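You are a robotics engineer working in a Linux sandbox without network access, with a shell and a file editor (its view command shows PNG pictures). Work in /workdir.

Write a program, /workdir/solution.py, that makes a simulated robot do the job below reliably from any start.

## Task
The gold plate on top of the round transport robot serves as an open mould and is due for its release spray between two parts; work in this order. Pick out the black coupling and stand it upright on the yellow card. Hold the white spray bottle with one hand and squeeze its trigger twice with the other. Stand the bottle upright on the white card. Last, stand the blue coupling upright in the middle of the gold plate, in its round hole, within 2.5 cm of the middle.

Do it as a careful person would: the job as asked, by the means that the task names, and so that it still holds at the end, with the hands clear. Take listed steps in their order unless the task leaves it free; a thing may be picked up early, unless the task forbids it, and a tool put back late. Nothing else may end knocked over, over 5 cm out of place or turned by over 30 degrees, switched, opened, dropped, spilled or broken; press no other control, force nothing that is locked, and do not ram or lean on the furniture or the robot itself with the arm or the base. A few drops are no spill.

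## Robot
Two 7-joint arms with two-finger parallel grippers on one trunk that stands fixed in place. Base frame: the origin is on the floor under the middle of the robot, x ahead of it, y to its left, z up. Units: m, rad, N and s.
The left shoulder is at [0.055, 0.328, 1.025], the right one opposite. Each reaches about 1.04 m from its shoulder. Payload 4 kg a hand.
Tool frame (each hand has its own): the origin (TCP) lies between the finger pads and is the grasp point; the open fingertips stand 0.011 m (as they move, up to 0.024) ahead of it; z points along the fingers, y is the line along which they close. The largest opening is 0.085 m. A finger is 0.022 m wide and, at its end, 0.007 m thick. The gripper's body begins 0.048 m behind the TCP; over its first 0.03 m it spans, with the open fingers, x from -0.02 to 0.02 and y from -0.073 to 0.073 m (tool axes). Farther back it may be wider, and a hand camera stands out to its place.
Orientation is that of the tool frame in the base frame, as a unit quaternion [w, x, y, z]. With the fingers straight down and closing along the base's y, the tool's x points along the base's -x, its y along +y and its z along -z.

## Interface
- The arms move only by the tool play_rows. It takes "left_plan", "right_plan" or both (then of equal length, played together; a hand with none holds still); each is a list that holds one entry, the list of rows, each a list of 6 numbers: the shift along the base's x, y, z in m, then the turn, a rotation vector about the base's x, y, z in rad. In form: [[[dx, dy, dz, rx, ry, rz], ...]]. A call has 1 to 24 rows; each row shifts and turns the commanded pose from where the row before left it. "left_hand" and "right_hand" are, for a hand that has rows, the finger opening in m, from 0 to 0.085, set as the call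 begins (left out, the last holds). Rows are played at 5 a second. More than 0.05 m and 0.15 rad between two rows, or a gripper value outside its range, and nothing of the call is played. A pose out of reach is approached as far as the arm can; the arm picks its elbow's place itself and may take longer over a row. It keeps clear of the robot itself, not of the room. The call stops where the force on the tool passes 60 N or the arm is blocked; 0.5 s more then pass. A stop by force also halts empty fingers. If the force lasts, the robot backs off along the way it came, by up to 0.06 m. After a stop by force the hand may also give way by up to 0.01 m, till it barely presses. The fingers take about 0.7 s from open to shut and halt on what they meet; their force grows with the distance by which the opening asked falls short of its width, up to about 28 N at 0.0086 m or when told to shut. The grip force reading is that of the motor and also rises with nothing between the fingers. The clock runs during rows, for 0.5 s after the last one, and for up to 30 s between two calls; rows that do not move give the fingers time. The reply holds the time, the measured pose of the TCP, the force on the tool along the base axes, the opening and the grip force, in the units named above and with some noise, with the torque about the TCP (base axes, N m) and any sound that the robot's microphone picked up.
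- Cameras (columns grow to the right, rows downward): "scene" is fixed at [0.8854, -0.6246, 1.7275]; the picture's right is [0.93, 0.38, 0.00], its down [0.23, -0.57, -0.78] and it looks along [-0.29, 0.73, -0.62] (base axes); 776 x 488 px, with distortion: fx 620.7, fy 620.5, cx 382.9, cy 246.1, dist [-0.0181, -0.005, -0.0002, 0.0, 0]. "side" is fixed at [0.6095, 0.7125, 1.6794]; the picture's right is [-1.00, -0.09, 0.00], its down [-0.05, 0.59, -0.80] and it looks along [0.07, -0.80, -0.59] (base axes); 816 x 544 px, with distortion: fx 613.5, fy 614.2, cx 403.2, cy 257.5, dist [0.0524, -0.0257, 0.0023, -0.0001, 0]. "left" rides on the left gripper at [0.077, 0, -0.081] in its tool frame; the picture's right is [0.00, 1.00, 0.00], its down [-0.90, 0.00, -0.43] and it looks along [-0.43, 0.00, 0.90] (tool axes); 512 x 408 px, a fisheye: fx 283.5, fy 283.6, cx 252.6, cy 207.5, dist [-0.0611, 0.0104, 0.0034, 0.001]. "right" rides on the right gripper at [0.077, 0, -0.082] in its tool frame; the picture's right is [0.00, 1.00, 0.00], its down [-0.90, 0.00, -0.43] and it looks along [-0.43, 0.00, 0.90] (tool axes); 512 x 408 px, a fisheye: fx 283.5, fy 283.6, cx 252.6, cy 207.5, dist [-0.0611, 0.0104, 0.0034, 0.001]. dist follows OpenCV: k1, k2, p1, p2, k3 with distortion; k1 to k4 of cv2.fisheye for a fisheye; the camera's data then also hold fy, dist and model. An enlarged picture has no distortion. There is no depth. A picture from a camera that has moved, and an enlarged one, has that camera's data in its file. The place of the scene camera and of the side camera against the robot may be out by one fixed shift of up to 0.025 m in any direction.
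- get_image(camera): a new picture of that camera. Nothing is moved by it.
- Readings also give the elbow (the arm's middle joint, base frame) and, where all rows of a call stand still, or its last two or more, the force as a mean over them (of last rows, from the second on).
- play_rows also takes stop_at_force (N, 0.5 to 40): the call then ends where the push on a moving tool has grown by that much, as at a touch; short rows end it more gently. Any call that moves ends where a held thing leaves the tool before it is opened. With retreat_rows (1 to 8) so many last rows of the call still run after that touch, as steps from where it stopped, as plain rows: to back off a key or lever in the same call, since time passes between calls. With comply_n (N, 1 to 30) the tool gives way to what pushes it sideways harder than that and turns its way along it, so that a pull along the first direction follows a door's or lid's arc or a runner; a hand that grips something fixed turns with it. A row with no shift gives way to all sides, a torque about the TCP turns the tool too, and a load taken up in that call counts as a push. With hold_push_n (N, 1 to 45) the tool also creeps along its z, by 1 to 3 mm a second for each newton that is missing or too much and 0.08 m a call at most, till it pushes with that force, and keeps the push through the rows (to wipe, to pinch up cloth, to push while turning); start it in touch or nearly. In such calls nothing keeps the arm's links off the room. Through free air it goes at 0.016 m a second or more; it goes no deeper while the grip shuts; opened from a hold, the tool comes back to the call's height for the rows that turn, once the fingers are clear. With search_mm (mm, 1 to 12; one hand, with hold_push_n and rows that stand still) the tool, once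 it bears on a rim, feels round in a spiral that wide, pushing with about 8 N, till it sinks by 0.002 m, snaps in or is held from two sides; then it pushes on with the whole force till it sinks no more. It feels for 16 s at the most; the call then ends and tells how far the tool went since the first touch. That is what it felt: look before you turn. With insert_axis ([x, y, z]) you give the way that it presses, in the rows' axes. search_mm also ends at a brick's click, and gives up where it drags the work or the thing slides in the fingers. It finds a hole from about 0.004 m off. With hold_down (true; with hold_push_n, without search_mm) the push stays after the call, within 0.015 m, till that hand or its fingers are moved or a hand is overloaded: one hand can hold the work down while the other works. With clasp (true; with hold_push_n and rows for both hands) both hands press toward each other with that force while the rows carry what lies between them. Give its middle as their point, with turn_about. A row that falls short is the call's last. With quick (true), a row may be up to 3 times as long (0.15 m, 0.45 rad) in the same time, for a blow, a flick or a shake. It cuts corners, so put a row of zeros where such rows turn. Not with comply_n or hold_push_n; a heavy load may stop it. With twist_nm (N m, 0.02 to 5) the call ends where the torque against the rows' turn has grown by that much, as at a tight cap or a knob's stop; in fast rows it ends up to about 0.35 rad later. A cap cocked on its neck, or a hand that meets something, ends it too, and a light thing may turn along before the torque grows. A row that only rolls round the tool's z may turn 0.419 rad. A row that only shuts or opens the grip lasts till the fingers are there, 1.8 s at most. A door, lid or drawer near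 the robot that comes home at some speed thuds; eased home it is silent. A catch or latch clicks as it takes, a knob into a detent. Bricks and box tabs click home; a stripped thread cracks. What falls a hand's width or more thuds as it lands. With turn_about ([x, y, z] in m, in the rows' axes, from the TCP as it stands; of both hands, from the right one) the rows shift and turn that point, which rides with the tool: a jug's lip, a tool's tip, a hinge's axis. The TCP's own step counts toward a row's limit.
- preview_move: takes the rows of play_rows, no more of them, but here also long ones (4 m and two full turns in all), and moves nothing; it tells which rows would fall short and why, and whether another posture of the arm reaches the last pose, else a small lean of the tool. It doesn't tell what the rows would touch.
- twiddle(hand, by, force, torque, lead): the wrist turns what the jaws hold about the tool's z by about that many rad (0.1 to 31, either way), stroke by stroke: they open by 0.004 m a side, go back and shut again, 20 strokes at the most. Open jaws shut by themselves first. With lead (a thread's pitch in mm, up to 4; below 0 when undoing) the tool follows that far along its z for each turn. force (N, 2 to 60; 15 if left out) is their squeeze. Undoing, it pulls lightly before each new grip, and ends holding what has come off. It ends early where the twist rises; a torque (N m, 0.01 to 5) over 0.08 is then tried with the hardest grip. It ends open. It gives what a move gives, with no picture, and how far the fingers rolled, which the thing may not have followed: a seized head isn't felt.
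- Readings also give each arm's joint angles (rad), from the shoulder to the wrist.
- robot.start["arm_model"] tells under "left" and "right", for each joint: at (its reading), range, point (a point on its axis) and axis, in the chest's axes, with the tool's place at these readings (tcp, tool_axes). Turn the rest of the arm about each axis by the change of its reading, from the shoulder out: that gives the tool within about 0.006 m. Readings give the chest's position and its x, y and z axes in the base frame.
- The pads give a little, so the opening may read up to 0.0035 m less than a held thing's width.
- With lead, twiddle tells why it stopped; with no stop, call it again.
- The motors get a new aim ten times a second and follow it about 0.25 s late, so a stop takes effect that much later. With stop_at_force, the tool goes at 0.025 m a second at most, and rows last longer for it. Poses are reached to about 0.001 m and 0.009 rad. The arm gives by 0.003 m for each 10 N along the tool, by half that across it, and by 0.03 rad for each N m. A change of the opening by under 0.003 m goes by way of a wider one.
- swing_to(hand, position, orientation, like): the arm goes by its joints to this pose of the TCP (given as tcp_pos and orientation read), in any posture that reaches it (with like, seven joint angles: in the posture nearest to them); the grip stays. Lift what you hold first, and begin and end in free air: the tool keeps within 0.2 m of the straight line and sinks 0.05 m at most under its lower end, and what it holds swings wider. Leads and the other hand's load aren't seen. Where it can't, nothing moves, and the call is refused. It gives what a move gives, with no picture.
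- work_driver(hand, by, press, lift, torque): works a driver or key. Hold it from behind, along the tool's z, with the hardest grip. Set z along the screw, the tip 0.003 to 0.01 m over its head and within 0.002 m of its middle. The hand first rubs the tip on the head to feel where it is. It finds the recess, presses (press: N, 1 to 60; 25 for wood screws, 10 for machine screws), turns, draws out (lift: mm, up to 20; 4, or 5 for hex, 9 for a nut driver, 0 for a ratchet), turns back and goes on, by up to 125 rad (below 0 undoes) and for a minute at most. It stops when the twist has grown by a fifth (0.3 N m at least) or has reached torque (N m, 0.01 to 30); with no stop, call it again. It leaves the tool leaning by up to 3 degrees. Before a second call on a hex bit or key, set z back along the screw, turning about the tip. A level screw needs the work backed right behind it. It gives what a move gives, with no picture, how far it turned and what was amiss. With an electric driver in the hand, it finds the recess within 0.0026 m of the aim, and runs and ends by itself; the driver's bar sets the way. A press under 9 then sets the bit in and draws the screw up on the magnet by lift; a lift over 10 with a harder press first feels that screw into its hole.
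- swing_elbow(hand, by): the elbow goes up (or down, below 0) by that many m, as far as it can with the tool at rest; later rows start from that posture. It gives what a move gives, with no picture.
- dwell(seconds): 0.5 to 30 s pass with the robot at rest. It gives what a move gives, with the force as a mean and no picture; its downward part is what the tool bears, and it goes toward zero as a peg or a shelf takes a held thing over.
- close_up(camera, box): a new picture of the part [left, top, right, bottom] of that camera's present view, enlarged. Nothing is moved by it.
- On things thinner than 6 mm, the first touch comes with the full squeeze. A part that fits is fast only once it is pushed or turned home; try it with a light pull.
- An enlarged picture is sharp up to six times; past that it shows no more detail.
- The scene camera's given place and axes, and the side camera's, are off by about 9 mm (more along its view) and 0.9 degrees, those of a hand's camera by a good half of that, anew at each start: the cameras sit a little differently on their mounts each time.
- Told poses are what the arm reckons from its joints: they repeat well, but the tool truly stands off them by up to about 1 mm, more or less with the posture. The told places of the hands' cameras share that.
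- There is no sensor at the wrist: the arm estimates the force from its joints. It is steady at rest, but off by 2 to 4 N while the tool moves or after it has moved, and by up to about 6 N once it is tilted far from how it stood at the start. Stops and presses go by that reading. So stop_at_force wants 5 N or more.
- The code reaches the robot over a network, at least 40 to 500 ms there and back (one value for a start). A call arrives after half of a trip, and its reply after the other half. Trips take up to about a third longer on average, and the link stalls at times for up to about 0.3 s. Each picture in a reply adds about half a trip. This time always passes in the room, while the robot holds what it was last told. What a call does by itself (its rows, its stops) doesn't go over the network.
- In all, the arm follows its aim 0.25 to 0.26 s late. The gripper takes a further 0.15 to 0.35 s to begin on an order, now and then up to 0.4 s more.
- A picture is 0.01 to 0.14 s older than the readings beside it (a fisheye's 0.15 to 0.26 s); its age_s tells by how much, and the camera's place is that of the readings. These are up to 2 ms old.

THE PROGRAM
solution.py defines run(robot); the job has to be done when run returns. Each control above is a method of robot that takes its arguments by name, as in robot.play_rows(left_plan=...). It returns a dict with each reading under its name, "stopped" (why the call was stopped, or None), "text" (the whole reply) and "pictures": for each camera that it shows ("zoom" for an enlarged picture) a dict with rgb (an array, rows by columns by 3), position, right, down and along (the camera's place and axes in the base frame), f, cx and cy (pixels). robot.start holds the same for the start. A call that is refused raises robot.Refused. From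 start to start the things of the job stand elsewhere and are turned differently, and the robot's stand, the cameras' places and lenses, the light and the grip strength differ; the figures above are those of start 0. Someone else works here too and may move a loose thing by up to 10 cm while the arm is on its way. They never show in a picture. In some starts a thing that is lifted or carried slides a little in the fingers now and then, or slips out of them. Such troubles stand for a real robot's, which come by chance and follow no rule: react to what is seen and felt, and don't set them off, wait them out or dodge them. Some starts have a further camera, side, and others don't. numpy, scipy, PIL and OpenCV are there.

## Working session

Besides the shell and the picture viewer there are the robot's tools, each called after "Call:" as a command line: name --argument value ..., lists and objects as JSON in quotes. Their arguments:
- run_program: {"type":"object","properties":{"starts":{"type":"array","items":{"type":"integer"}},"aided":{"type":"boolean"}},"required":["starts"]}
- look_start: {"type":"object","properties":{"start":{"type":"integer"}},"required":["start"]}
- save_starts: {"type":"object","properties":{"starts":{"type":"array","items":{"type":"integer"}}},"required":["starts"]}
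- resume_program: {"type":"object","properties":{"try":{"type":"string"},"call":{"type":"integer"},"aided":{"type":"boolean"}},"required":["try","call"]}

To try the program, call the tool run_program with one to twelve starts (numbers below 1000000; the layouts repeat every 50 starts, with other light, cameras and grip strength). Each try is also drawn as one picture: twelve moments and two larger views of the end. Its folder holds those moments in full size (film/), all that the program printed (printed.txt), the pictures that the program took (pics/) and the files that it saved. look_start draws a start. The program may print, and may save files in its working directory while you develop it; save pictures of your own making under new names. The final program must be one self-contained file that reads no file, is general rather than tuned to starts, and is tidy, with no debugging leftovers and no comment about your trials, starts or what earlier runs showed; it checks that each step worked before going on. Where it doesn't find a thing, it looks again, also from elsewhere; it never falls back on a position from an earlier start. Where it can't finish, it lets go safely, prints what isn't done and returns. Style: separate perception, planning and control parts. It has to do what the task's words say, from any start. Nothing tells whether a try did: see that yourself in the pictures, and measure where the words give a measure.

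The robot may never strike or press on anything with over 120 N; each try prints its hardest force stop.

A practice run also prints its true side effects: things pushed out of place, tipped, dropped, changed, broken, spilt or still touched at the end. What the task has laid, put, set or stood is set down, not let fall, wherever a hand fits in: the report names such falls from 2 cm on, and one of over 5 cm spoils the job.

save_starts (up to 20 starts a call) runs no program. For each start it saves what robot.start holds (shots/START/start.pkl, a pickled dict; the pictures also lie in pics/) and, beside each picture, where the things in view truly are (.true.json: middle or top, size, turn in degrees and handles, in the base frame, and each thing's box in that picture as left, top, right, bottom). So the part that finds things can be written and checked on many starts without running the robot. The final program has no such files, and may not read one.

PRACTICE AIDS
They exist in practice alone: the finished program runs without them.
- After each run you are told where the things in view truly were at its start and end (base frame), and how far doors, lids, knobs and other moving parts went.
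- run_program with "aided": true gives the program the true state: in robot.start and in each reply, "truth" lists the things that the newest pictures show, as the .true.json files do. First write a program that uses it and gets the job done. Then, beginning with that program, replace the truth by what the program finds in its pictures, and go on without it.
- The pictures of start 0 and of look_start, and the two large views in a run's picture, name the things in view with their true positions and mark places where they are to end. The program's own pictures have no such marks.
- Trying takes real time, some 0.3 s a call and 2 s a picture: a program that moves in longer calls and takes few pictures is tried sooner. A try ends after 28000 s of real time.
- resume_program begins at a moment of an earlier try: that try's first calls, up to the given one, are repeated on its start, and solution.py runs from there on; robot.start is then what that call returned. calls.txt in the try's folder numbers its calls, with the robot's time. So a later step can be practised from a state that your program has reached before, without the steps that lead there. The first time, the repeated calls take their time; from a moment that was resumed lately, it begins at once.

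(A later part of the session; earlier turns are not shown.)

```bash
cd /workdir && cat src/10_geometry.py src/20_models.py src/35_scene.py
```

```text
"""Change the part in an open mould, with release spray in between.

The black coupling goes from the gold plate to the yellow card. One hand then aims the spray
bottle at the plate while the other squeezes its trigger twice, the bottle goes to the white
card, and the blue coupling goes into the plate's hole.

Parts: geometry, models, perception, planning, control, job.
Poses are 4 x 4 matrices in the base frame; lengths are in m unless marked as mm.
"""
from collections import namedtuple
from contextlib import suppress
from functools import lru_cache
from itertools import product

import cv2
import numpy as np
from scipy.ndimage import map_coordinates
from scipy.optimize import least_squares, minimize
from scipy.sparse.csgraph import dijkstra
from scipy.spatial import ConvexHull
from scipy.spatial.distance import cdist
from scipy.spatial.transform import Rotation

DEG = np.pi / 180
SIDES = ("left", "right")
OTHER = {"left": "right", "right": "left"}
LEFTWARD = {"left": 1, "right": -1}


class Setback(Exception):
    """A step did not go as planned; the scene has to be looked at afresh."""


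class Refusal(Setback):
    """The robot refused a call, and nothing moved."""


# ======================================================================================
# Geometry
# ======================================================================================

def rigid(position=(0, 0, 0), turn=(0, 0, 0)):
    """The pose with this position and this rotation vector."""
    pose = np.eye(4)
    pose[:3, :3] = cv2.Rodrigues(np.array(turn, float))[0]
    pose[:3, 3] = position
    return pose


def invert(pose):
    return np.linalg.inv(pose)


def apply(pose, points):
    return np.asarray(points) @ pose[:3, :3].T + pose[:3, 3]


def turn_between(first, second):
    """The rotation vector, in base axes, that takes the first pose's axes to the second's."""
    return Rotation.from_matrix(second[:3, :3] @ first[:3, :3].T).as_rotvec()


def separation(first, second):
    """The distance and the angle between two poses."""
    return (np.linalg.norm(second[:3, 3] - first[:3, 3]),
            np.linalg.norm(turn_between(first, second)))


def close_to(first, second, distance, angle):
    return bool(np.all(np.less(separation(first, second), (distance, angle))))


def nudged(pose, shift=(0, 0, 0), turn=(0, 0, 0)):
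    """The pose shifted, and turned about its own origin, in base axes."""
    result = rigid(turn=turn) @ pose
    result[:3, 3] = pose[:3, 3] + shift
    return result


def raised(pose, height):
    return rigid((0, 0, height)) @ pose


def backed(tool, distance):
    return tool @ rigid((0, 0, -distance))


def line(first, second, step, swing):
    """Poses on the straight way from the first to the second, the first left out."""
    shift, turn = second[:3, 3] - first[:3, 3], turn_between(first, second)
    count = int(np.ceil(max(np.linalg.norm(shift) / step, np.linalg.norm(turn) / swing, 1e-6)))
    return [nudged(first, shift * k / count, turn * k / count) for k in range(1, count + 1)]


def tool_pose(point, heading, dip):
    """A tool at the point that closes level, its camera on top, pointing down by the dip."""
    level = np.array([[0, 0, 1, 0], [0, -1, 0, 0], [1, 0, 0, 0], [0, 0, 0, 1.0]])
    return rigid(point, (0, 0, heading)) @ rigid(turn=(0, dip, 0)) @ level


def bearing(vector):
    return np.arctan2(vector[1], vector[0])


def angle_between(first, second):
    """The angle between two vectors, or between the rows of two arrays."""
    return np.arctan2(np.linalg.norm(np.cross(first, second), axis=-1),
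                      np.sum(first * second, axis=-1))


def lean(pose):
    """The angle between a pose's z axis and the vertical."""
    return np.arccos(np.clip(pose[2, 2], -1, 1))


def disc_grid(centre, radius, step):
    ticks = np.arange(-int(radius / step), int(radius / step) + 1) * step
    grid = np.array(list(product(ticks, ticks)))
    return grid[np.linalg.norm(grid, axis=1) <= radius] + centre[:2]


# ======================================================================================
# Models: the shapes of the things, of the transport robot's top and of the gripper
# ======================================================================================

TOP_Z = 1.04
TOP_RADIUS = 0.35
CARD_THICKNESS = 0.0015
PLATE_HEIGHT = 0.028
HOLE_FLOOR = 0.008
HOLE_RADIUS = 0.028
NOZZLE = np.array([0.059, 0, 0.2595])
TRIGGER_PIVOT = np.array([0.036, 0, 0.248])
BOTTLE_HEAD = np.array([0.008, 0, 0.22])

BLACK, BLUE = "black coupling", "blue coupling"
YELLOW, WHITE = "yellow card", "white card"
PLATE, BOTTLE = "gold plate", "spray bottle"
COUPLINGS, CARDS = (BLACK, BLUE), (YELLOW, WHITE)
LYING = rigid((-0.0275, 0, 0.0145), (0, 90 * DEG, 0))

COLOURS = ("any", "orange", "label", "plastic", "yellow", "white", "gold", "steel", "blue",
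           "black", "dark")

Decal = namedtuple("Decal", "colour points normal")


def oval(a, z, b=None, at=(0, 0), power=2.0, count=16):
    """Points round a level oval with the half axes a and b."""
    angles = np.arange(count) * 2 * np.pi / count
    unit = np.c_[np.cos(angles), np.sin(angles)]
    unit = np.sign(unit) * np.abs(unit) ** (2 / power)
    return np.c_[unit * (a, b or a) + at, np.full(count, z)]


def lathe(*levels, at=(0, 0), count=16):
    """A round body from (radius, height) pairs."""
    return np.vstack([oval(radius, z, at=at, count=count) for radius, z in levels])


def block(xs, ys, zs, turn=0.0):
    return apply(rigid(turn=(0, 0, turn)), list(product(xs, ys, zs)))


def slab(outline, half_width):
    """A flat body from its outline in x and z."""
    return np.array([(x, y, z) for x, z in outline for y in (-half_width, half_width)])


class Part:
    """A convex piece of a thing, given in mm, with what is printed on it."""

    def __init__(self, colour, points, decals=()):
        self.colour = COLOURS.index(colour)
        self.points = np.asarray(points) / 1000
        self.centre = self.points.mean(axis=0)
        self.radius = np.linalg.norm(self.points - self.centre, axis=1).max()
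        self.planes = np.unique(ConvexHull(self.points).equations.round(5), axis=0)
        self.decals = [Decal(COLOURS.index(name), np.asarray(outline) / 1000, np.asarray(normal))
                       for name, outline, normal in decals]

    def distance(self, points):
        """A lower bound of each point's distance from the part; below zero inside it."""
        return (points @ self.planes[:, :3].T + self.planes[:, 3]).max(axis=1)


class Shape:
    """A thing: its parts, its key colour, points (mm) that show this colour, and the turn about
    its z axis after which it looks the same (0 for a round one)."""

    def __init__(self, parts, key, probes, period=2 * np.pi):
        self.parts = parts
        self.key = COLOURS.index(key)
        self.probes = np.asarray(probes) / 1000
        self.period = period
        self.points = np.vstack([part.points for part in parts])
        low, high = self.points.min(axis=0), self.points.max(axis=0)
        self.centre = (low + high) / 2
        self.radius = np.linalg.norm(self.points - self.centre, axis=1).max()
        inner = self.centre + 0.018 * np.array(list(product(range(-7, 8), repeat=3)))
        depth = -np.min([part.distance(inner) for part in parts], axis=0)
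        self.balls = np.vstack([np.c_[self.points, np.zeros(len(self.points))],
                                np.c_[inner, depth][depth > 0.005]])

    def far_to_near(self, eye):
        if self.period == 0:
            return sorted(self.parts, key=lambda part: -abs(part.centre[2] - eye[2]))
        return sorted(self.parts, key=lambda part: -part.distance(eye[None])[0])

    def distance(self, pose, balls, ample=0.06):
        """Each ball's distance from the thing at this pose, counted up to what is ample."""
        centres = apply(invert(pose), balls[:, :3])
        near = np.linalg.norm(centres - self.centre, axis=1) - balls[:, 3] < self.radius + ample
        result = np.full(len(balls), ample)
        if near.any():
            distances = np.min([part.distance(centres[near]) for part in self.parts], axis=0)
            result[near] = np.minimum(distances - balls[near, 3], ample)
        return result


def coupling_shape(colour):
    """Origin under the threaded foot, z along the axis."""
    parts = [Part(colour, lathe((10, 0), (10, 9))),
             Part(colour, lathe((14.3, 9), (14.3, 18))),
             Part("any", lathe((12, 18), (12, 25))),
             Part(colour, lathe((14, 25), (15, 37), (15, 49), (12, 55)))]
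    probes = [(0, 0, z) for z in (5, 13, 30, 38, 46, 52)]
    return Shape(parts, colour, probes, period=0)


def card_shape(colour):
    probes = list(product((-52, -26, 0, 26, 52), (-28, 0, 28), (1,)))
    return Shape([Part(colour, block((-63.5, 63.5), (-38, 38), (0.5, 1.5)))], colour, probes,
                 period=np.pi)


def plate_shape():
    """Origin under the middle of the hole, x toward the connector block."""
    up = (0, 0, 1)
    parts = [Part("gold", lathe((66, 0), (66, 28), count=24),
                  [("steel", oval(36, 28), up), ("any", oval(28, 28), up)]),
             Part("gold", block((-86, -64), (-26, 26), (0, 28))),
             Part("gold", block((55, 103), (-34, 34), (0, 26))),
             Part("any", block((48, 88), (-29, 29), (26, 61))),
             Part("any", lathe((12, 10), (12, 61), at=(68, -43), count=8)),
             Part("steel", block((-15, 15), (-81, -63), (3, 29)))]
    parts += [Part("any", lathe((5.8, 28), (5.8, 54), (3.8, 61), at=pin, count=12))
              for pin in ((-8.5, 43), (-22, -44))]
    probes = [oval(52, 28, count=12)]
    for angle, inner in ((125 * DEG, 66), (-125 * DEG, 66), (np.pi, 86)):
        outward = np.array([np.cos(angle), np.sin(angle)])
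        parts.append(Part("gold", block((inner, inner + 33), (-15.5, 15.5), (0, 28), angle)))
        parts.append(Part("any", lathe((9, 28), (9, 36), at=outward * (inner + 20), count=8)))
        probes.append(block((inner + 4, inner + 28), (-11, 11), (26,), angle))
    return Shape(parts, "gold", np.vstack(probes))


def bottle_shape():
    """Origin under the neck, z up the axis, x along the nozzle; the trigger's parts come last."""
    def flank(x):
        return 29 * (1 - abs(x / 52) ** 3) ** (1 / 3)

    def label(colour, side, edges, low, high):
        return [(colour, [(x, side * flank(x), z) for x in (a, b) for z in (low, high)],
                 (flank(a) - flank(b), side * (b - a), 0)) for a, b in zip(edges, edges[1:])]

    edges = (-45, -34, -15, 15, 34, 45)
    labels = (label("label", 1, edges, 16, 88) + label("label", -1, edges, 16, 88)
              + label("plastic", -1, (-41.5, -34, -15, 15, 34, 41.5), 18, 77))
    levels = ((48, 26, 0, 3), (52, 29, 6, 3), (52, 29, 92, 3), (47, 27.5, 110, 2.8),
              (39, 25, 127, 2.5), (23, 19, 160, 2.2), (14.5, 14.3, 180, 2))
    body = np.vstack([oval(a, z, b, power=power) for a, b, z, power in levels])
    parts = [Part("plastic", body, labels),
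             Part("plastic", lathe((14, 180), (14, 207))),
             Part("orange", lathe((16.3, 207), (16.3, 227))),
             Part("orange", lathe((10.5, 227), (10.5, 238))),
             Part("plastic", slab([(-19, 238), (10, 239), (45, 250), (45, 267), (41, 270),
                                   (-24, 267)], 11)),
             Part("plastic", slab([(-19, 238), (-24, 267), (-34, 261), (-41, 230), (-36, 226)], 11)),
             Part("orange", block((45, 59), (-8, 8), (251, 268))),
             Part("orange", slab([(33, 245), (41, 247), (47, 220), (40, 220)], 7.5)),
             Part("orange", slab([(40, 220), (47, 220), (44, 200), (38.5, 200)], 7.5))]
    probes = [(52, 0, 259), (55, 0, 262), (39, 0, 236), (43, 0, 220), (42, 0, 205),
              (0, 0, 212), (8, 8, 212), (8, -8, 212), (-8, 8, 212), (-8, -8, 212)]
    return Shape(parts, "orange", probes)


SHAPES = {BOTTLE: bottle_shape(), PLATE: plate_shape(),
          BLUE: coupling_shape("blue"), BLACK: coupling_shape("black"),
          YELLOW: card_shape("yellow"), WHITE: card_shape("white")}
TRIGGER = Shape(SHAPES[BOTTLE].parts[-2:], "orange", [])
BOTTLE_BUT_TRIGGER = Shape(SHAPES[BOTTLE].parts[:-2], "orange", [])


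def pulled(angle):
    """The trigger's pose in the bottle's frame when it is pulled by this angle."""
    return rigid(TRIGGER_PIVOT, (0, angle, 0)) @ rigid(-TRIGGER_PIVOT)


SHOULDERS = {side: np.array([0.055, 0.328 * LEFTWARD[side], 1.025]) for side in SIDES}
TRUNK_RADIUS = 0.09
FULL_OPENING = 0.085
WRIST_LENGTH = 0.31
UPPER_ARM, FOREARM = 0.421, 0.314
LINK_RADIUS = 0.048
CAMERA_MOUNT = rigid((0.077, 0, -0.0815), (0, -25.49 * DEG, 0)) @ rigid(turn=(0, 0, 90 * DEG))


@lru_cache(maxsize=None)
def hand_balls(gap):
    """Balls (x, y, z, radius) in the tool frame that fill the hand and wrist at this opening."""
    half = 500 * gap
    tip = np.sqrt(57 ** 2 - (half - 5) ** 2) - 32
    finger = [(x, half + 3.5, tip - back, 3.6)
              for x in (-7.5, -2.5, 2.5, 7.5) for back in np.linspace(3.5, 34, 6)]
    finger += [(x, half + out, tip - back, radius) for x in (-3, 3)
               for out, back, radius in ((6, 12, 5.5), (7, 20, 6), (9, 29, 7), (11, 37, 8))]
    joint, root = np.array([half + 8, tip - 44]), np.array([13, -80])
    finger += [(x, *(joint + share * (root - joint)), 7)
               for x in (-11, 0, 11) for share in (0, 0.2, 0.4, 0.6)]
    finger += [(x, half * share + out, (tip - 11) * share - back, 11) for x in (-4, 4)
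               for share, out, back in ((1, 19, 42), (0.85, 27, 55), (0.6, 35, 68), (0.3, 38, 82))]
    finger = np.array(finger)
    body = [(x, y, -60, 12) for x in (-8, 8) for y in (-12, 0, 12)]
    body += [(0, y, -82, 25) for y in (-16, 16)] + [(0, 0, -112, 42)]
    body += [(0, 0, -back, 1000 * LINK_RADIUS) for back in range(150, 320, 32)]
    body += [(x, y, z, 17) for y in (-8, 8) for x, z in ((80, -94), (66, -104), (50, -118))]
    body += [(56, y, -168, 22) for y in (-28, 0, 28)]
    return np.vstack([finger, finger * (1, -1, 1, 1), body]) / 1000


def placed_balls(pose, balls):
    return np.c_[apply(pose, balls[:, :3]), balls[:, 3]]


def link_balls(first, second):
    """Balls that fill a link of the arm; given arrays of ends, one set for each pair."""
    centres = np.linspace(first, second, 9, axis=-2)
    return np.concatenate([centres, np.full_like(centres[..., :1], LINK_RADIUS)], axis=-1)


def gripper_edges():
    """Edges of the open gripper in the tool frame: points, directions, and ways to the light side.

    They are the sides of the pads and the rims of the holes in the inner links.
    """
    rows = []
    for first, second, count, light in (((11, 44.05, -24.5), (11, 44.05, 7), 10, (0, 1, 0)),
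                                        ((11, 49.02, -24.5), (11, 49.02, -1), 6, (0, -1, 0)),
                                        ((-11, 42.5, -24.5), (-11, 42.5, 6), 10, (-1, 0, 0)),
                                        ((-6, 42.5, 11), (6, 42.5, 11), 6, (0, 0, 1)),
                                        ((11, 45.5, -26.52), (11, 47.5, -26.52), 3, (0, 0, 1))):
        along = np.subtract(second, first)
        rows += [(point, along / np.linalg.norm(along), light)
                 for point in np.linspace(first, second, count)]
    for hole, angle in product(((16.95, 30.63, -56.82), (16.95, 24.83, -63.62)), range(0, 360, 30)):
        out = np.array([0, np.cos(angle * DEG), np.sin(angle * DEG)])
        rows.append((hole + 1.21 * out, (0, -out[2], out[1]), out))
    rows = np.array(rows, float)
    points, along, light = np.concatenate([rows, rows * (1, -1, 1)]).transpose(1, 0, 2)
    return points / 1000, along, light


class Eyes:
    """The two hand cameras."""

    GRIPPER_BOX = [80, 235, 430, 408]
    WIDE_BOX = [96, 20, 416, 290]

    def __init__(self, robot, arms):
        self.robot, self.arms = robot, arms
        self.corrections = {}

    def picture(self, side, box):
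        try:
            return self.robot.close_up(camera=side, box=box)["pictures"]["zoom"]
        except self.robot.Refused as refusal:
            raise Setback(f"no picture: {refusal}") from refusal

    def calibrate(self, side):
        """Find how the camera sits on its hand, unless that is known; the gripper must be open."""
        if side not in self.corrections and self.arms.gap(side) > FULL_OPENING - 0.001:
            picture = self.picture(side, self.GRIPPER_BOX)
            told = CAMERA_MOUNT.copy()
            told[:3, 3] = apply(invert(self.arms.tool(side)), picture["position"])
            mount = fit_mount(picture, told)
            if mount is not None:
                self.corrections[side] = invert(told) @ mount

    def view(self, side, box):
        picture = self.picture(side, box)
        pose = picture_pose(picture) @ self.corrections.get(side, np.eye(4))
        return View(side, picture, pose, np.vstack([self.arms.balls(arm) for arm in SIDES]))

    def box_round(self, side, centre, radius):
        """The part of the camera's own picture that shows this ball, or None."""
        lens = self.robot.start["pictures"][side]
        size = np.array(lens["rgb"].shape[1::-1])
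        local = apply(invert(self.arms.tool(side) @ CAMERA_MOUNT), centre)
        off_axis, way = np.arctan2(np.hypot(*local[:2]), local[2]), bearing(local)
        out = lens["f"] * off_axis * (1 + lens["dist"][0] * off_axis ** 2)
        pixel = out * np.array([np.cos(way), np.sin(way)]) + (lens["cx"], lens["cy"])
        if off_axis > 1 or (pixel < 10).any() or (pixel > size - 10).any():
            return None
        half = np.clip(lens["f"] * radius / np.linalg.norm(local), 43, 170)
        middle = np.clip(pixel, half, size - half)
        return np.r_[middle - half, middle + half].astype(int).tolist()

    def views(self, wide_sides, centre=None, radius=0.1):
        """Wide views from these hands, and enlarged ones of a ball from all that can see it."""
        boxes = [(side, self.WIDE_BOX) for side in wide_sides]
        if centre is not None:
            boxes += [(side, self.box_round(side, centre, radius)) for side in SIDES]
        return [self.view(side, box) for side, box in boxes if box is not None]


class Scene:
    """Where the things are. A missing thing keeps the pose at which it was last seen."""

    LEAST_SEEN = {BOTTLE: 2e-4, PLATE: 20e-4, BLUE: 1.5e-4, BLACK: 1.5e-4, YELLOW: 8e-4, WHITE: 8e-4}
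    CLEAR, GOOD, PLAUSIBLE = 0.55, 0.4, -0.1

    def __init__(self, arms):
        self.arms = arms
        self.top = None
        self.greys = {}
        self.resting = {}
        self.held = {}
        self.missing = set(SHAPES)

    def holder(self, name):
        return self.held[name][0] if name in self.held else None

    def load(self, side):
        return next((name for name in self.held if self.holder(name) == side), None)

    def poses(self):
        carried = {name: self.arms.tool(side) @ in_hand for name, (side, in_hand) in self.held.items()}
        return {**self.resting, **carried}

    def take(self, side, name):
        """Note that the pads have closed on the thing, which centres it between them."""
        tool, pose = self.arms.tool(side), self.resting.pop(name)
        in_hand = invert(tool) @ pose
        pinched = (0, 0, apply(invert(pose), tool[:3, 3])[2])
        self.held[name] = side, nudged(in_hand, (0, -apply(in_hand, pinched)[1], 0))

    def leave(self, name, pose):
        del self.held[name]
        self.resting[name] = pose

    def lose(self, name):
        self.leave(name, rigid(self.floor(self.poses()[name][None, :2, 3])[0]))
        self.missing.add(name)

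    def floor(self, places):
        """The places (x, y), each with the height of what a coupling would stand on there."""
        points = np.c_[places, np.full(len(places), TOP_Z)]
        if PLATE in self.resting:
            local = apply(invert(self.resting[PLATE]), points) + (0, 0, PLATE_HEIGHT / 2)
            on_plate = np.any([part.distance(local) < 0 for part in SHAPES[PLATE].parts], axis=0)
            in_hole = np.linalg.norm(local[:, :2], axis=1) < HOLE_RADIUS - 0.008
            points[:, 2] += np.where(in_hole, HOLE_FLOOR, on_plate * PLATE_HEIGHT)
        return points

    def free_space(self, name, pose, others):
        """The distance of the thing, at this pose, from the nearest of the others."""
        balls = placed_balls(pose, SHAPES[name].balls)
        return min((SHAPES[other].distance(self.resting[other], balls).min()
                    for other in others if other != name and other in self.resting), default=1)

    def attend(self, views, name):
        """Blank out in the views whatever could hide the thing or be taken for it."""
        poses = self.poses()
        solids = [] if name == BOTTLE else [other for other in poses if other not in self.missing
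                                            and other != name and other not in CARDS]
        bodies, gold = [], []
        for other in solids:
            for part in SHAPES[other].parts:
                is_backdrop = name in COUPLINGS and part.colour == SHAPES[PLATE].key
                (gold if is_backdrop else bodies).append(apply(poses[other], part.points))
        between_pads = name in self.held and name != BLACK
        for view in views:
            view.prepare(bodies, gold, self.arms.tool(self.holder(name))[:3, 3] if between_pads else None)

    def update(self, views):
        """Bring all poses up to date with these views."""
        if self.top is None:
            self.top = find_top(views)
            if self.top is None:
                return
        for view in views:
            self.greys[view.side] = view.balance(self.top, self.greys.get(view.side))
        for name in SHAPES:
            self.attend(views, name)
            if name not in self.held:
                self.track_resting(name, views)
            elif any(view.side == self.holder(name) for view in views):
                self.track_held(name, views, SHAPES[name])

    def track_held(self, name, views, shape):
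        side, in_hand = self.held[name]
        tool = self.arms.tool(side)
        before, after = judge(shape, tool @ in_hand, views), refine_held(shape, views, tool, in_hand)
        gain = 0.1 if name == BLACK else 0.02
        if after.agreement > self.PLAUSIBLE and after.score > before.score + gain * after.seen:
            self.held[name] = side, invert(tool) @ after.pose

    def track_resting(self, name, views):
        shape, matches = SHAPES[name], []
        places = disc_grid(self.top, TOP_RADIUS - 0.015, 0.01)
        known_card = name in CARDS and name not in self.missing
        if name not in self.missing:
            before = judge(shape, self.resting[name], views)
            if before.seen < self.LEAST_SEEN[name] or known_card and self.is_taken(name):
                return
            after = refine_resting(shape, views, before.pose)
            matches.append(after if after.score > before.score + 0.02 * before.seen else before)
        if known_card:
            places = places[np.linalg.norm(places - self.resting[name][:2, 3], axis=1) < 0.13]
        if not matches or matches[0].agreement < self.GOOD:
            if name in COUPLINGS:
                found = search(shape, views, self.floor(places))
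                if found.agreement < self.GOOD:
                    found = best_of([found, search(shape, views, self.floor(places), LYING)])
            else:
                found = search(shape, views, np.c_[places, np.full(len(places), TOP_Z)])
            if not matches or found.score > matches[0].score + 0.1 * found.seen:
                matches.append(refine_resting(shape, views, found.pose))
        match = matches[-1]
        if known_card:
            # A card in shadow looks like the top, so only a clear sight of it counts.
            if match.agreement > self.CLEAR and match.seen > 2.5 * self.LEAST_SEEN[name]:
                self.resting[name] = match.pose
        elif match.agreement > self.PLAUSIBLE and match.seen > self.LEAST_SEEN[name] / 2:
            self.resting[name] = match.pose
            self.missing.discard(name)
        else:
            self.missing.add(name)

    def is_taken(self, card):
        """Whether the bottle stands on the card, where it hides and shades most of it."""
        return BOTTLE in self.resting and close_to(self.resting[BOTTLE], self.resting[card], 0.06, np.inf)

    def examine(self, name, views):
        """Tell from enlarged views whether a resting coupling stands, lies or leans."""
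        shape = SHAPES[name]
        self.attend(views, name)
        slanted = search_slanted(shape, views, apply(self.resting[name], shape.centre))
        middle = apply(slanted.pose, shape.centre)
        standing = search(shape, views, self.floor(disc_grid(middle, 0.025, 0.005)))
        standing = refine_resting(shape, views, standing.pose)
        flat = rigid((*middle[:2], TOP_Z), (0, 0, bearing(slanted.pose[:3, 2]))) @ LYING
        settled = best_of([standing, refine_resting(shape, views, flat)])
        propped = self.free_space(name, slanted.pose, (PLATE, BOTTLE)) < 0.006
        if lean(slanted.pose) < 15 * DEG:
            self.resting[name] = standing.pose
        elif not propped or slanted.score < settled.score + 0.1 * settled.seen:
            self.resting[name] = settled.pose
        else:
            self.resting[name] = slanted.pose

    def trigger_angle(self, views):
        """How far the held bottle's trigger is pulled; the bottle's pose is updated as well."""
        for view in views:
            view.balance(self.top, self.greys[view.side])
        self.attend(views, BOTTLE)
        self.track_held(BOTTLE, views, BOTTLE_BUT_TRIGGER)
        return trigger_angle(views, self.poses()[BOTTLE])

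    def seat(self, support):
        """The pose of a thing that stands in the middle of this card, or in the plate's hole."""
        return raised(self.resting[support], HOLE_FLOOR if support == PLATE else CARD_THICKNESS)

    def stands_on(self, name, support):
        if name in self.held or {name, support} & self.missing:
            return False
        local = invert(self.seat(support)) @ self.resting[name]
        if support == PLATE:
            inside = np.hypot(*local[:2, 3]) < 0.018
        else:
            inside = (np.abs(local[:2, 3]) < (0.042, 0.02)).all()
        return inside and abs(local[2, 3]) < 0.01 and lean(local) < 10 * DEG
```

```bash
cd /workdir && cat src/50_control.py; cat dev/l1.py; cat dev/ed.py; cat dev/build.py
```

```text
# ======================================================================================
# Control
# ======================================================================================

Pace = namedtuple("Pace", "step swing")
BRISK, STEADY, GENTLE, CREEPING = (Pace(0.04, 0.12), Pace(0.02, 0.08), Pace(0.012, 0.05),
                                   Pace(0.003, 0.02))


def row_between(first, second):
    return np.r_[second[:3, 3] - first[:3, 3], turn_between(first, second)].tolist()


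class Arms:
    """The arms and grippers, with their latest readings."""

    MOST_ROWS = 24

    def __init__(self, robot):
        self.robot = robot
        self.reading = robot.start
        self.chains = {side: Chain(robot.start["arm_model"][side], robot.start["chest position"])
                       for side in SIDES}
        self.clicks = 0

    def tool(self, side):
        w, x, y, z = self.reading[side + "_orientation"]
        return rigid(self.reading[side + "_tcp_pos"], Rotation.from_quat([x, y, z, w]).as_rotvec())

    def joints(self, side):
        return np.array(self.reading[side + "_joint angles"])

    def gap(self, side):
        return self.reading[side + "_finger_gap"]

    def force(self, side):
        return np.array(self.reading[side + "_force"])

    def is_gripping(self, side):
        """Whether the shut fingers are as far apart as a coupling or the bottle's neck is thick."""
        return 0.018 < self.gap(side) < 0.038

    def balls(self, side, coarse=False):
        """Balls that fill the whole arm as it stands."""
        tool, elbow = self.tool(side), np.array(self.reading[side + "_elbow"])
        hand = hand_balls(round(self.gap(side), 3))
        if coarse:
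            hand = np.vstack([hand[hand[:, 3] > 0.015], (0, 0, -0.025, 0.035 + self.gap(side) / 2)])
        return np.vstack([placed_balls(tool, hand), link_balls(SHOULDERS[side], elbow),
                          link_balls(elbow, backed(tool, WRIST_LENGTH)[:3, 3])])

    def call(self, control, **arguments):
        try:
            self.reading = control(**arguments)
        except self.robot.Refused as refusal:
            raise Refusal(f"a move was refused: {refusal}") from refusal
        self.clicks += "click" in self.reading["text"].partition("heard")[2]

    def wait(self, seconds):
        self.call(self.robot.dwell, seconds=seconds)

    def grip(self, side, opening):
        self.call(self.robot.play_rows, **{side + "_plan": [[[0.0] * 6]], side + "_hand": opening})

    def move(self, side, target, pace, **options):
        """Go straight toward the target; the result tells whether the move ran to its end."""
        poses = [self.tool(side), *line(self.tool(side), target, *pace)]
        rows = [row_between(first, second) for first, second in zip(poses, poses[1:])]
        for first in range(0, len(rows), self.MOST_ROWS):
            self.call(self.robot.play_rows, **{side + "_plan": [rows[first:first + self.MOST_ROWS]]},
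                      **options)
            if self.reading["stopped"]:
                return False
        return True

    def go(self, side, target, pace, **options):
        """Go straight to the target, and make sure of being there."""
        for distance, angle in ((0.003, 2 * DEG), (0.008, 4 * DEG)):
            if not self.move(side, target, pace, **options):
                raise Setback(f"the {side} arm was stopped: {self.reading['stopped']}")
            if close_to(self.tool(side), target, distance, angle):
                return
        raise Setback(f"the {side} arm fell short")

    def swing(self, side, target, joints, splits=5):
        """Go to the target by turning the joints evenly to these angles.

        A way that the robot refuses is taken in halves, and a short one by rows.
        """
        if splits == 0 or np.abs(joints - self.joints(side)).max() < 0.12:
            self.go(side, target, GENTLE)
            return
        x, y, z, w = Rotation.from_matrix(target[:3, :3]).as_quat().tolist()
        try:
            self.call(self.robot.swing_to, hand=side, position=target[:3, 3].tolist(),
                      orientation=[w, x, y, z], like=joints.tolist())
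        except Refusal:
            midway = (self.joints(side) + joints) / 2
            self.swing(side, self.chains[side].place(midway[None])[0][0], midway, splits - 1)
            self.swing(side, target, joints, splits - 1)
        if self.reading["stopped"] or not close_to(self.tool(side), target, 0.008, 4 * DEG):
            raise Setback(f"the {side} arm did not arrive: {self.reading['stopped']}")

    def sink(self, side, height):
        """Go down to this height, unless the tool is lower already."""
        tool = self.tool(side)
        if tool[2, 3] > height + 0.0005:
            self.move(side, raised(tool, height - tool[2, 3]), CREEPING)

    def lower(self, side, target):
        """Lower a held thing to the target pose of the tool and feel for its support.

        The result is the height over the target at which it came to bear.
        """
        for _ in range(3):
            before = self.tool(side)[2, 3]
            free = self.move(side, raised(target, -0.008), CREEPING, stop_at_force=6)
            height = self.tool(side)[2, 3]
            if free or height < target[2, 3] + 0.003 or before - height < 0.003:
                break
        return height - target[2, 3]
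__name__='x';exec(open('/workdir/dev/mock.py').read())
def slant(c,az,tilt): return rigid(c,(0,0,az*DEG))@rigid(turn=(0,tilt*DEG,0))@rigid((0,0,-.0275))
def cases(P):
    c=P[:3,3]
    for az in range(0,360,20): yield 'hole61',slant(c+(.002*np.cos(az*DEG),.002*np.sin(az*DEG),.030),az,61)
    for az in range(0,360,45): yield 'hole40',slant(c+(.008*np.cos(az*DEG),.008*np.sin(az*DEG),.0355),az,40)
    for az in range(0,360,45): yield 'down',slant(c+(0,0,.033),az,125)
def scene(k):
    global J
    TR=truths(json.load(open(f'/workdir/shots/{k}/pics/000_scene.true.json'))['things'])
    R=Mock();J=Job(R);J.scene.resting=TR;J.scene.missing=set();J.scene.top=np.array((np.mean([p[0,3] for p in TR.values()])+.05,0.));return J
if sys.argv[1]=='p':
  for k in map(int,sys.argv[2:]):
    J=scene(k);out={};t=time.time()
    for kind,pose in cases(J.scene.resting[PLATE]):
        J.scene.resting[BLACK]=pose
        b=cheapest(J.planner.stance(BLACK,h,equivalents(BLACK,pose)) for h in holds_for(BLACK,False))
        out.setdefault(kind,[]).append(f'{b.cost:.0f}' if b else '-')
    print(k,f'{(time.time()-t)/34:.1f}s',*[f"{a}: {' '.join(b)}" for a,b in out.items()],flush=True)
if sys.argv[1]=='m':
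  H=[h for h in holds_for(BLACK,False) if h.grip[2,3]>.025]
  for k in map(int,sys.argv[2:]):
    J=scene(k);out=[];t=time.time()
    for kind,pose in cases(J.scene.resting[PLATE]):
        if kind!='hole61': continue
        J.scene.resting[BLACK]=pose;head=rigid(apply(pose,(0,0,.043)));r=[]
        for mis in (15,30,45):
            P=np.concatenate([equivalents(BLACK,head@rigid(turn=(0,0,s*mis*DEG))@invert(head)@pose)[[0,5]] for s in (1,-1)])
            b=cheapest(J.planner.stance(BLACK,h,P) for h in H);r.append(f'{b.cost:.0f}' if b else '-')
        out.append(f"{bearing(pose[:3,2])/DEG:.0f}:"+'/'.join(r))
    print(k,*out,flush=True)
def sub(p,*pairs):
    p='/workdir/src/'+p;s=open(p).read()
    for a,b in pairs:
        assert s.count(a)==1,(s.count(a),a)
        s=s.replace(a,b)
    open(p,'w').write(s)
def between(p,a,b,new):
    p='/workdir/src/'+p;s=open(p).read();i=s.index(a);j=s.index(b,i) if b else len(s)
    open(p,'w').write(s[:i]+new+s[j:])
import glob,sys
parts=[open(f).read().strip('\n') for f in sorted(glob.glob('/workdir/src/*.py'))]
src='\n\n\n'.join(parts)+'\n'
open('/workdir/dev/clean.py','w').write(src)
for extra in sys.argv[1:]: src+='\n\n'+open('/workdir/dev/'+extra+'.py').read()
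open('/workdir/solution.py','w').write(src)
compile(src,'solution.py','exec');print(len(src.splitlines()),'lines')
```

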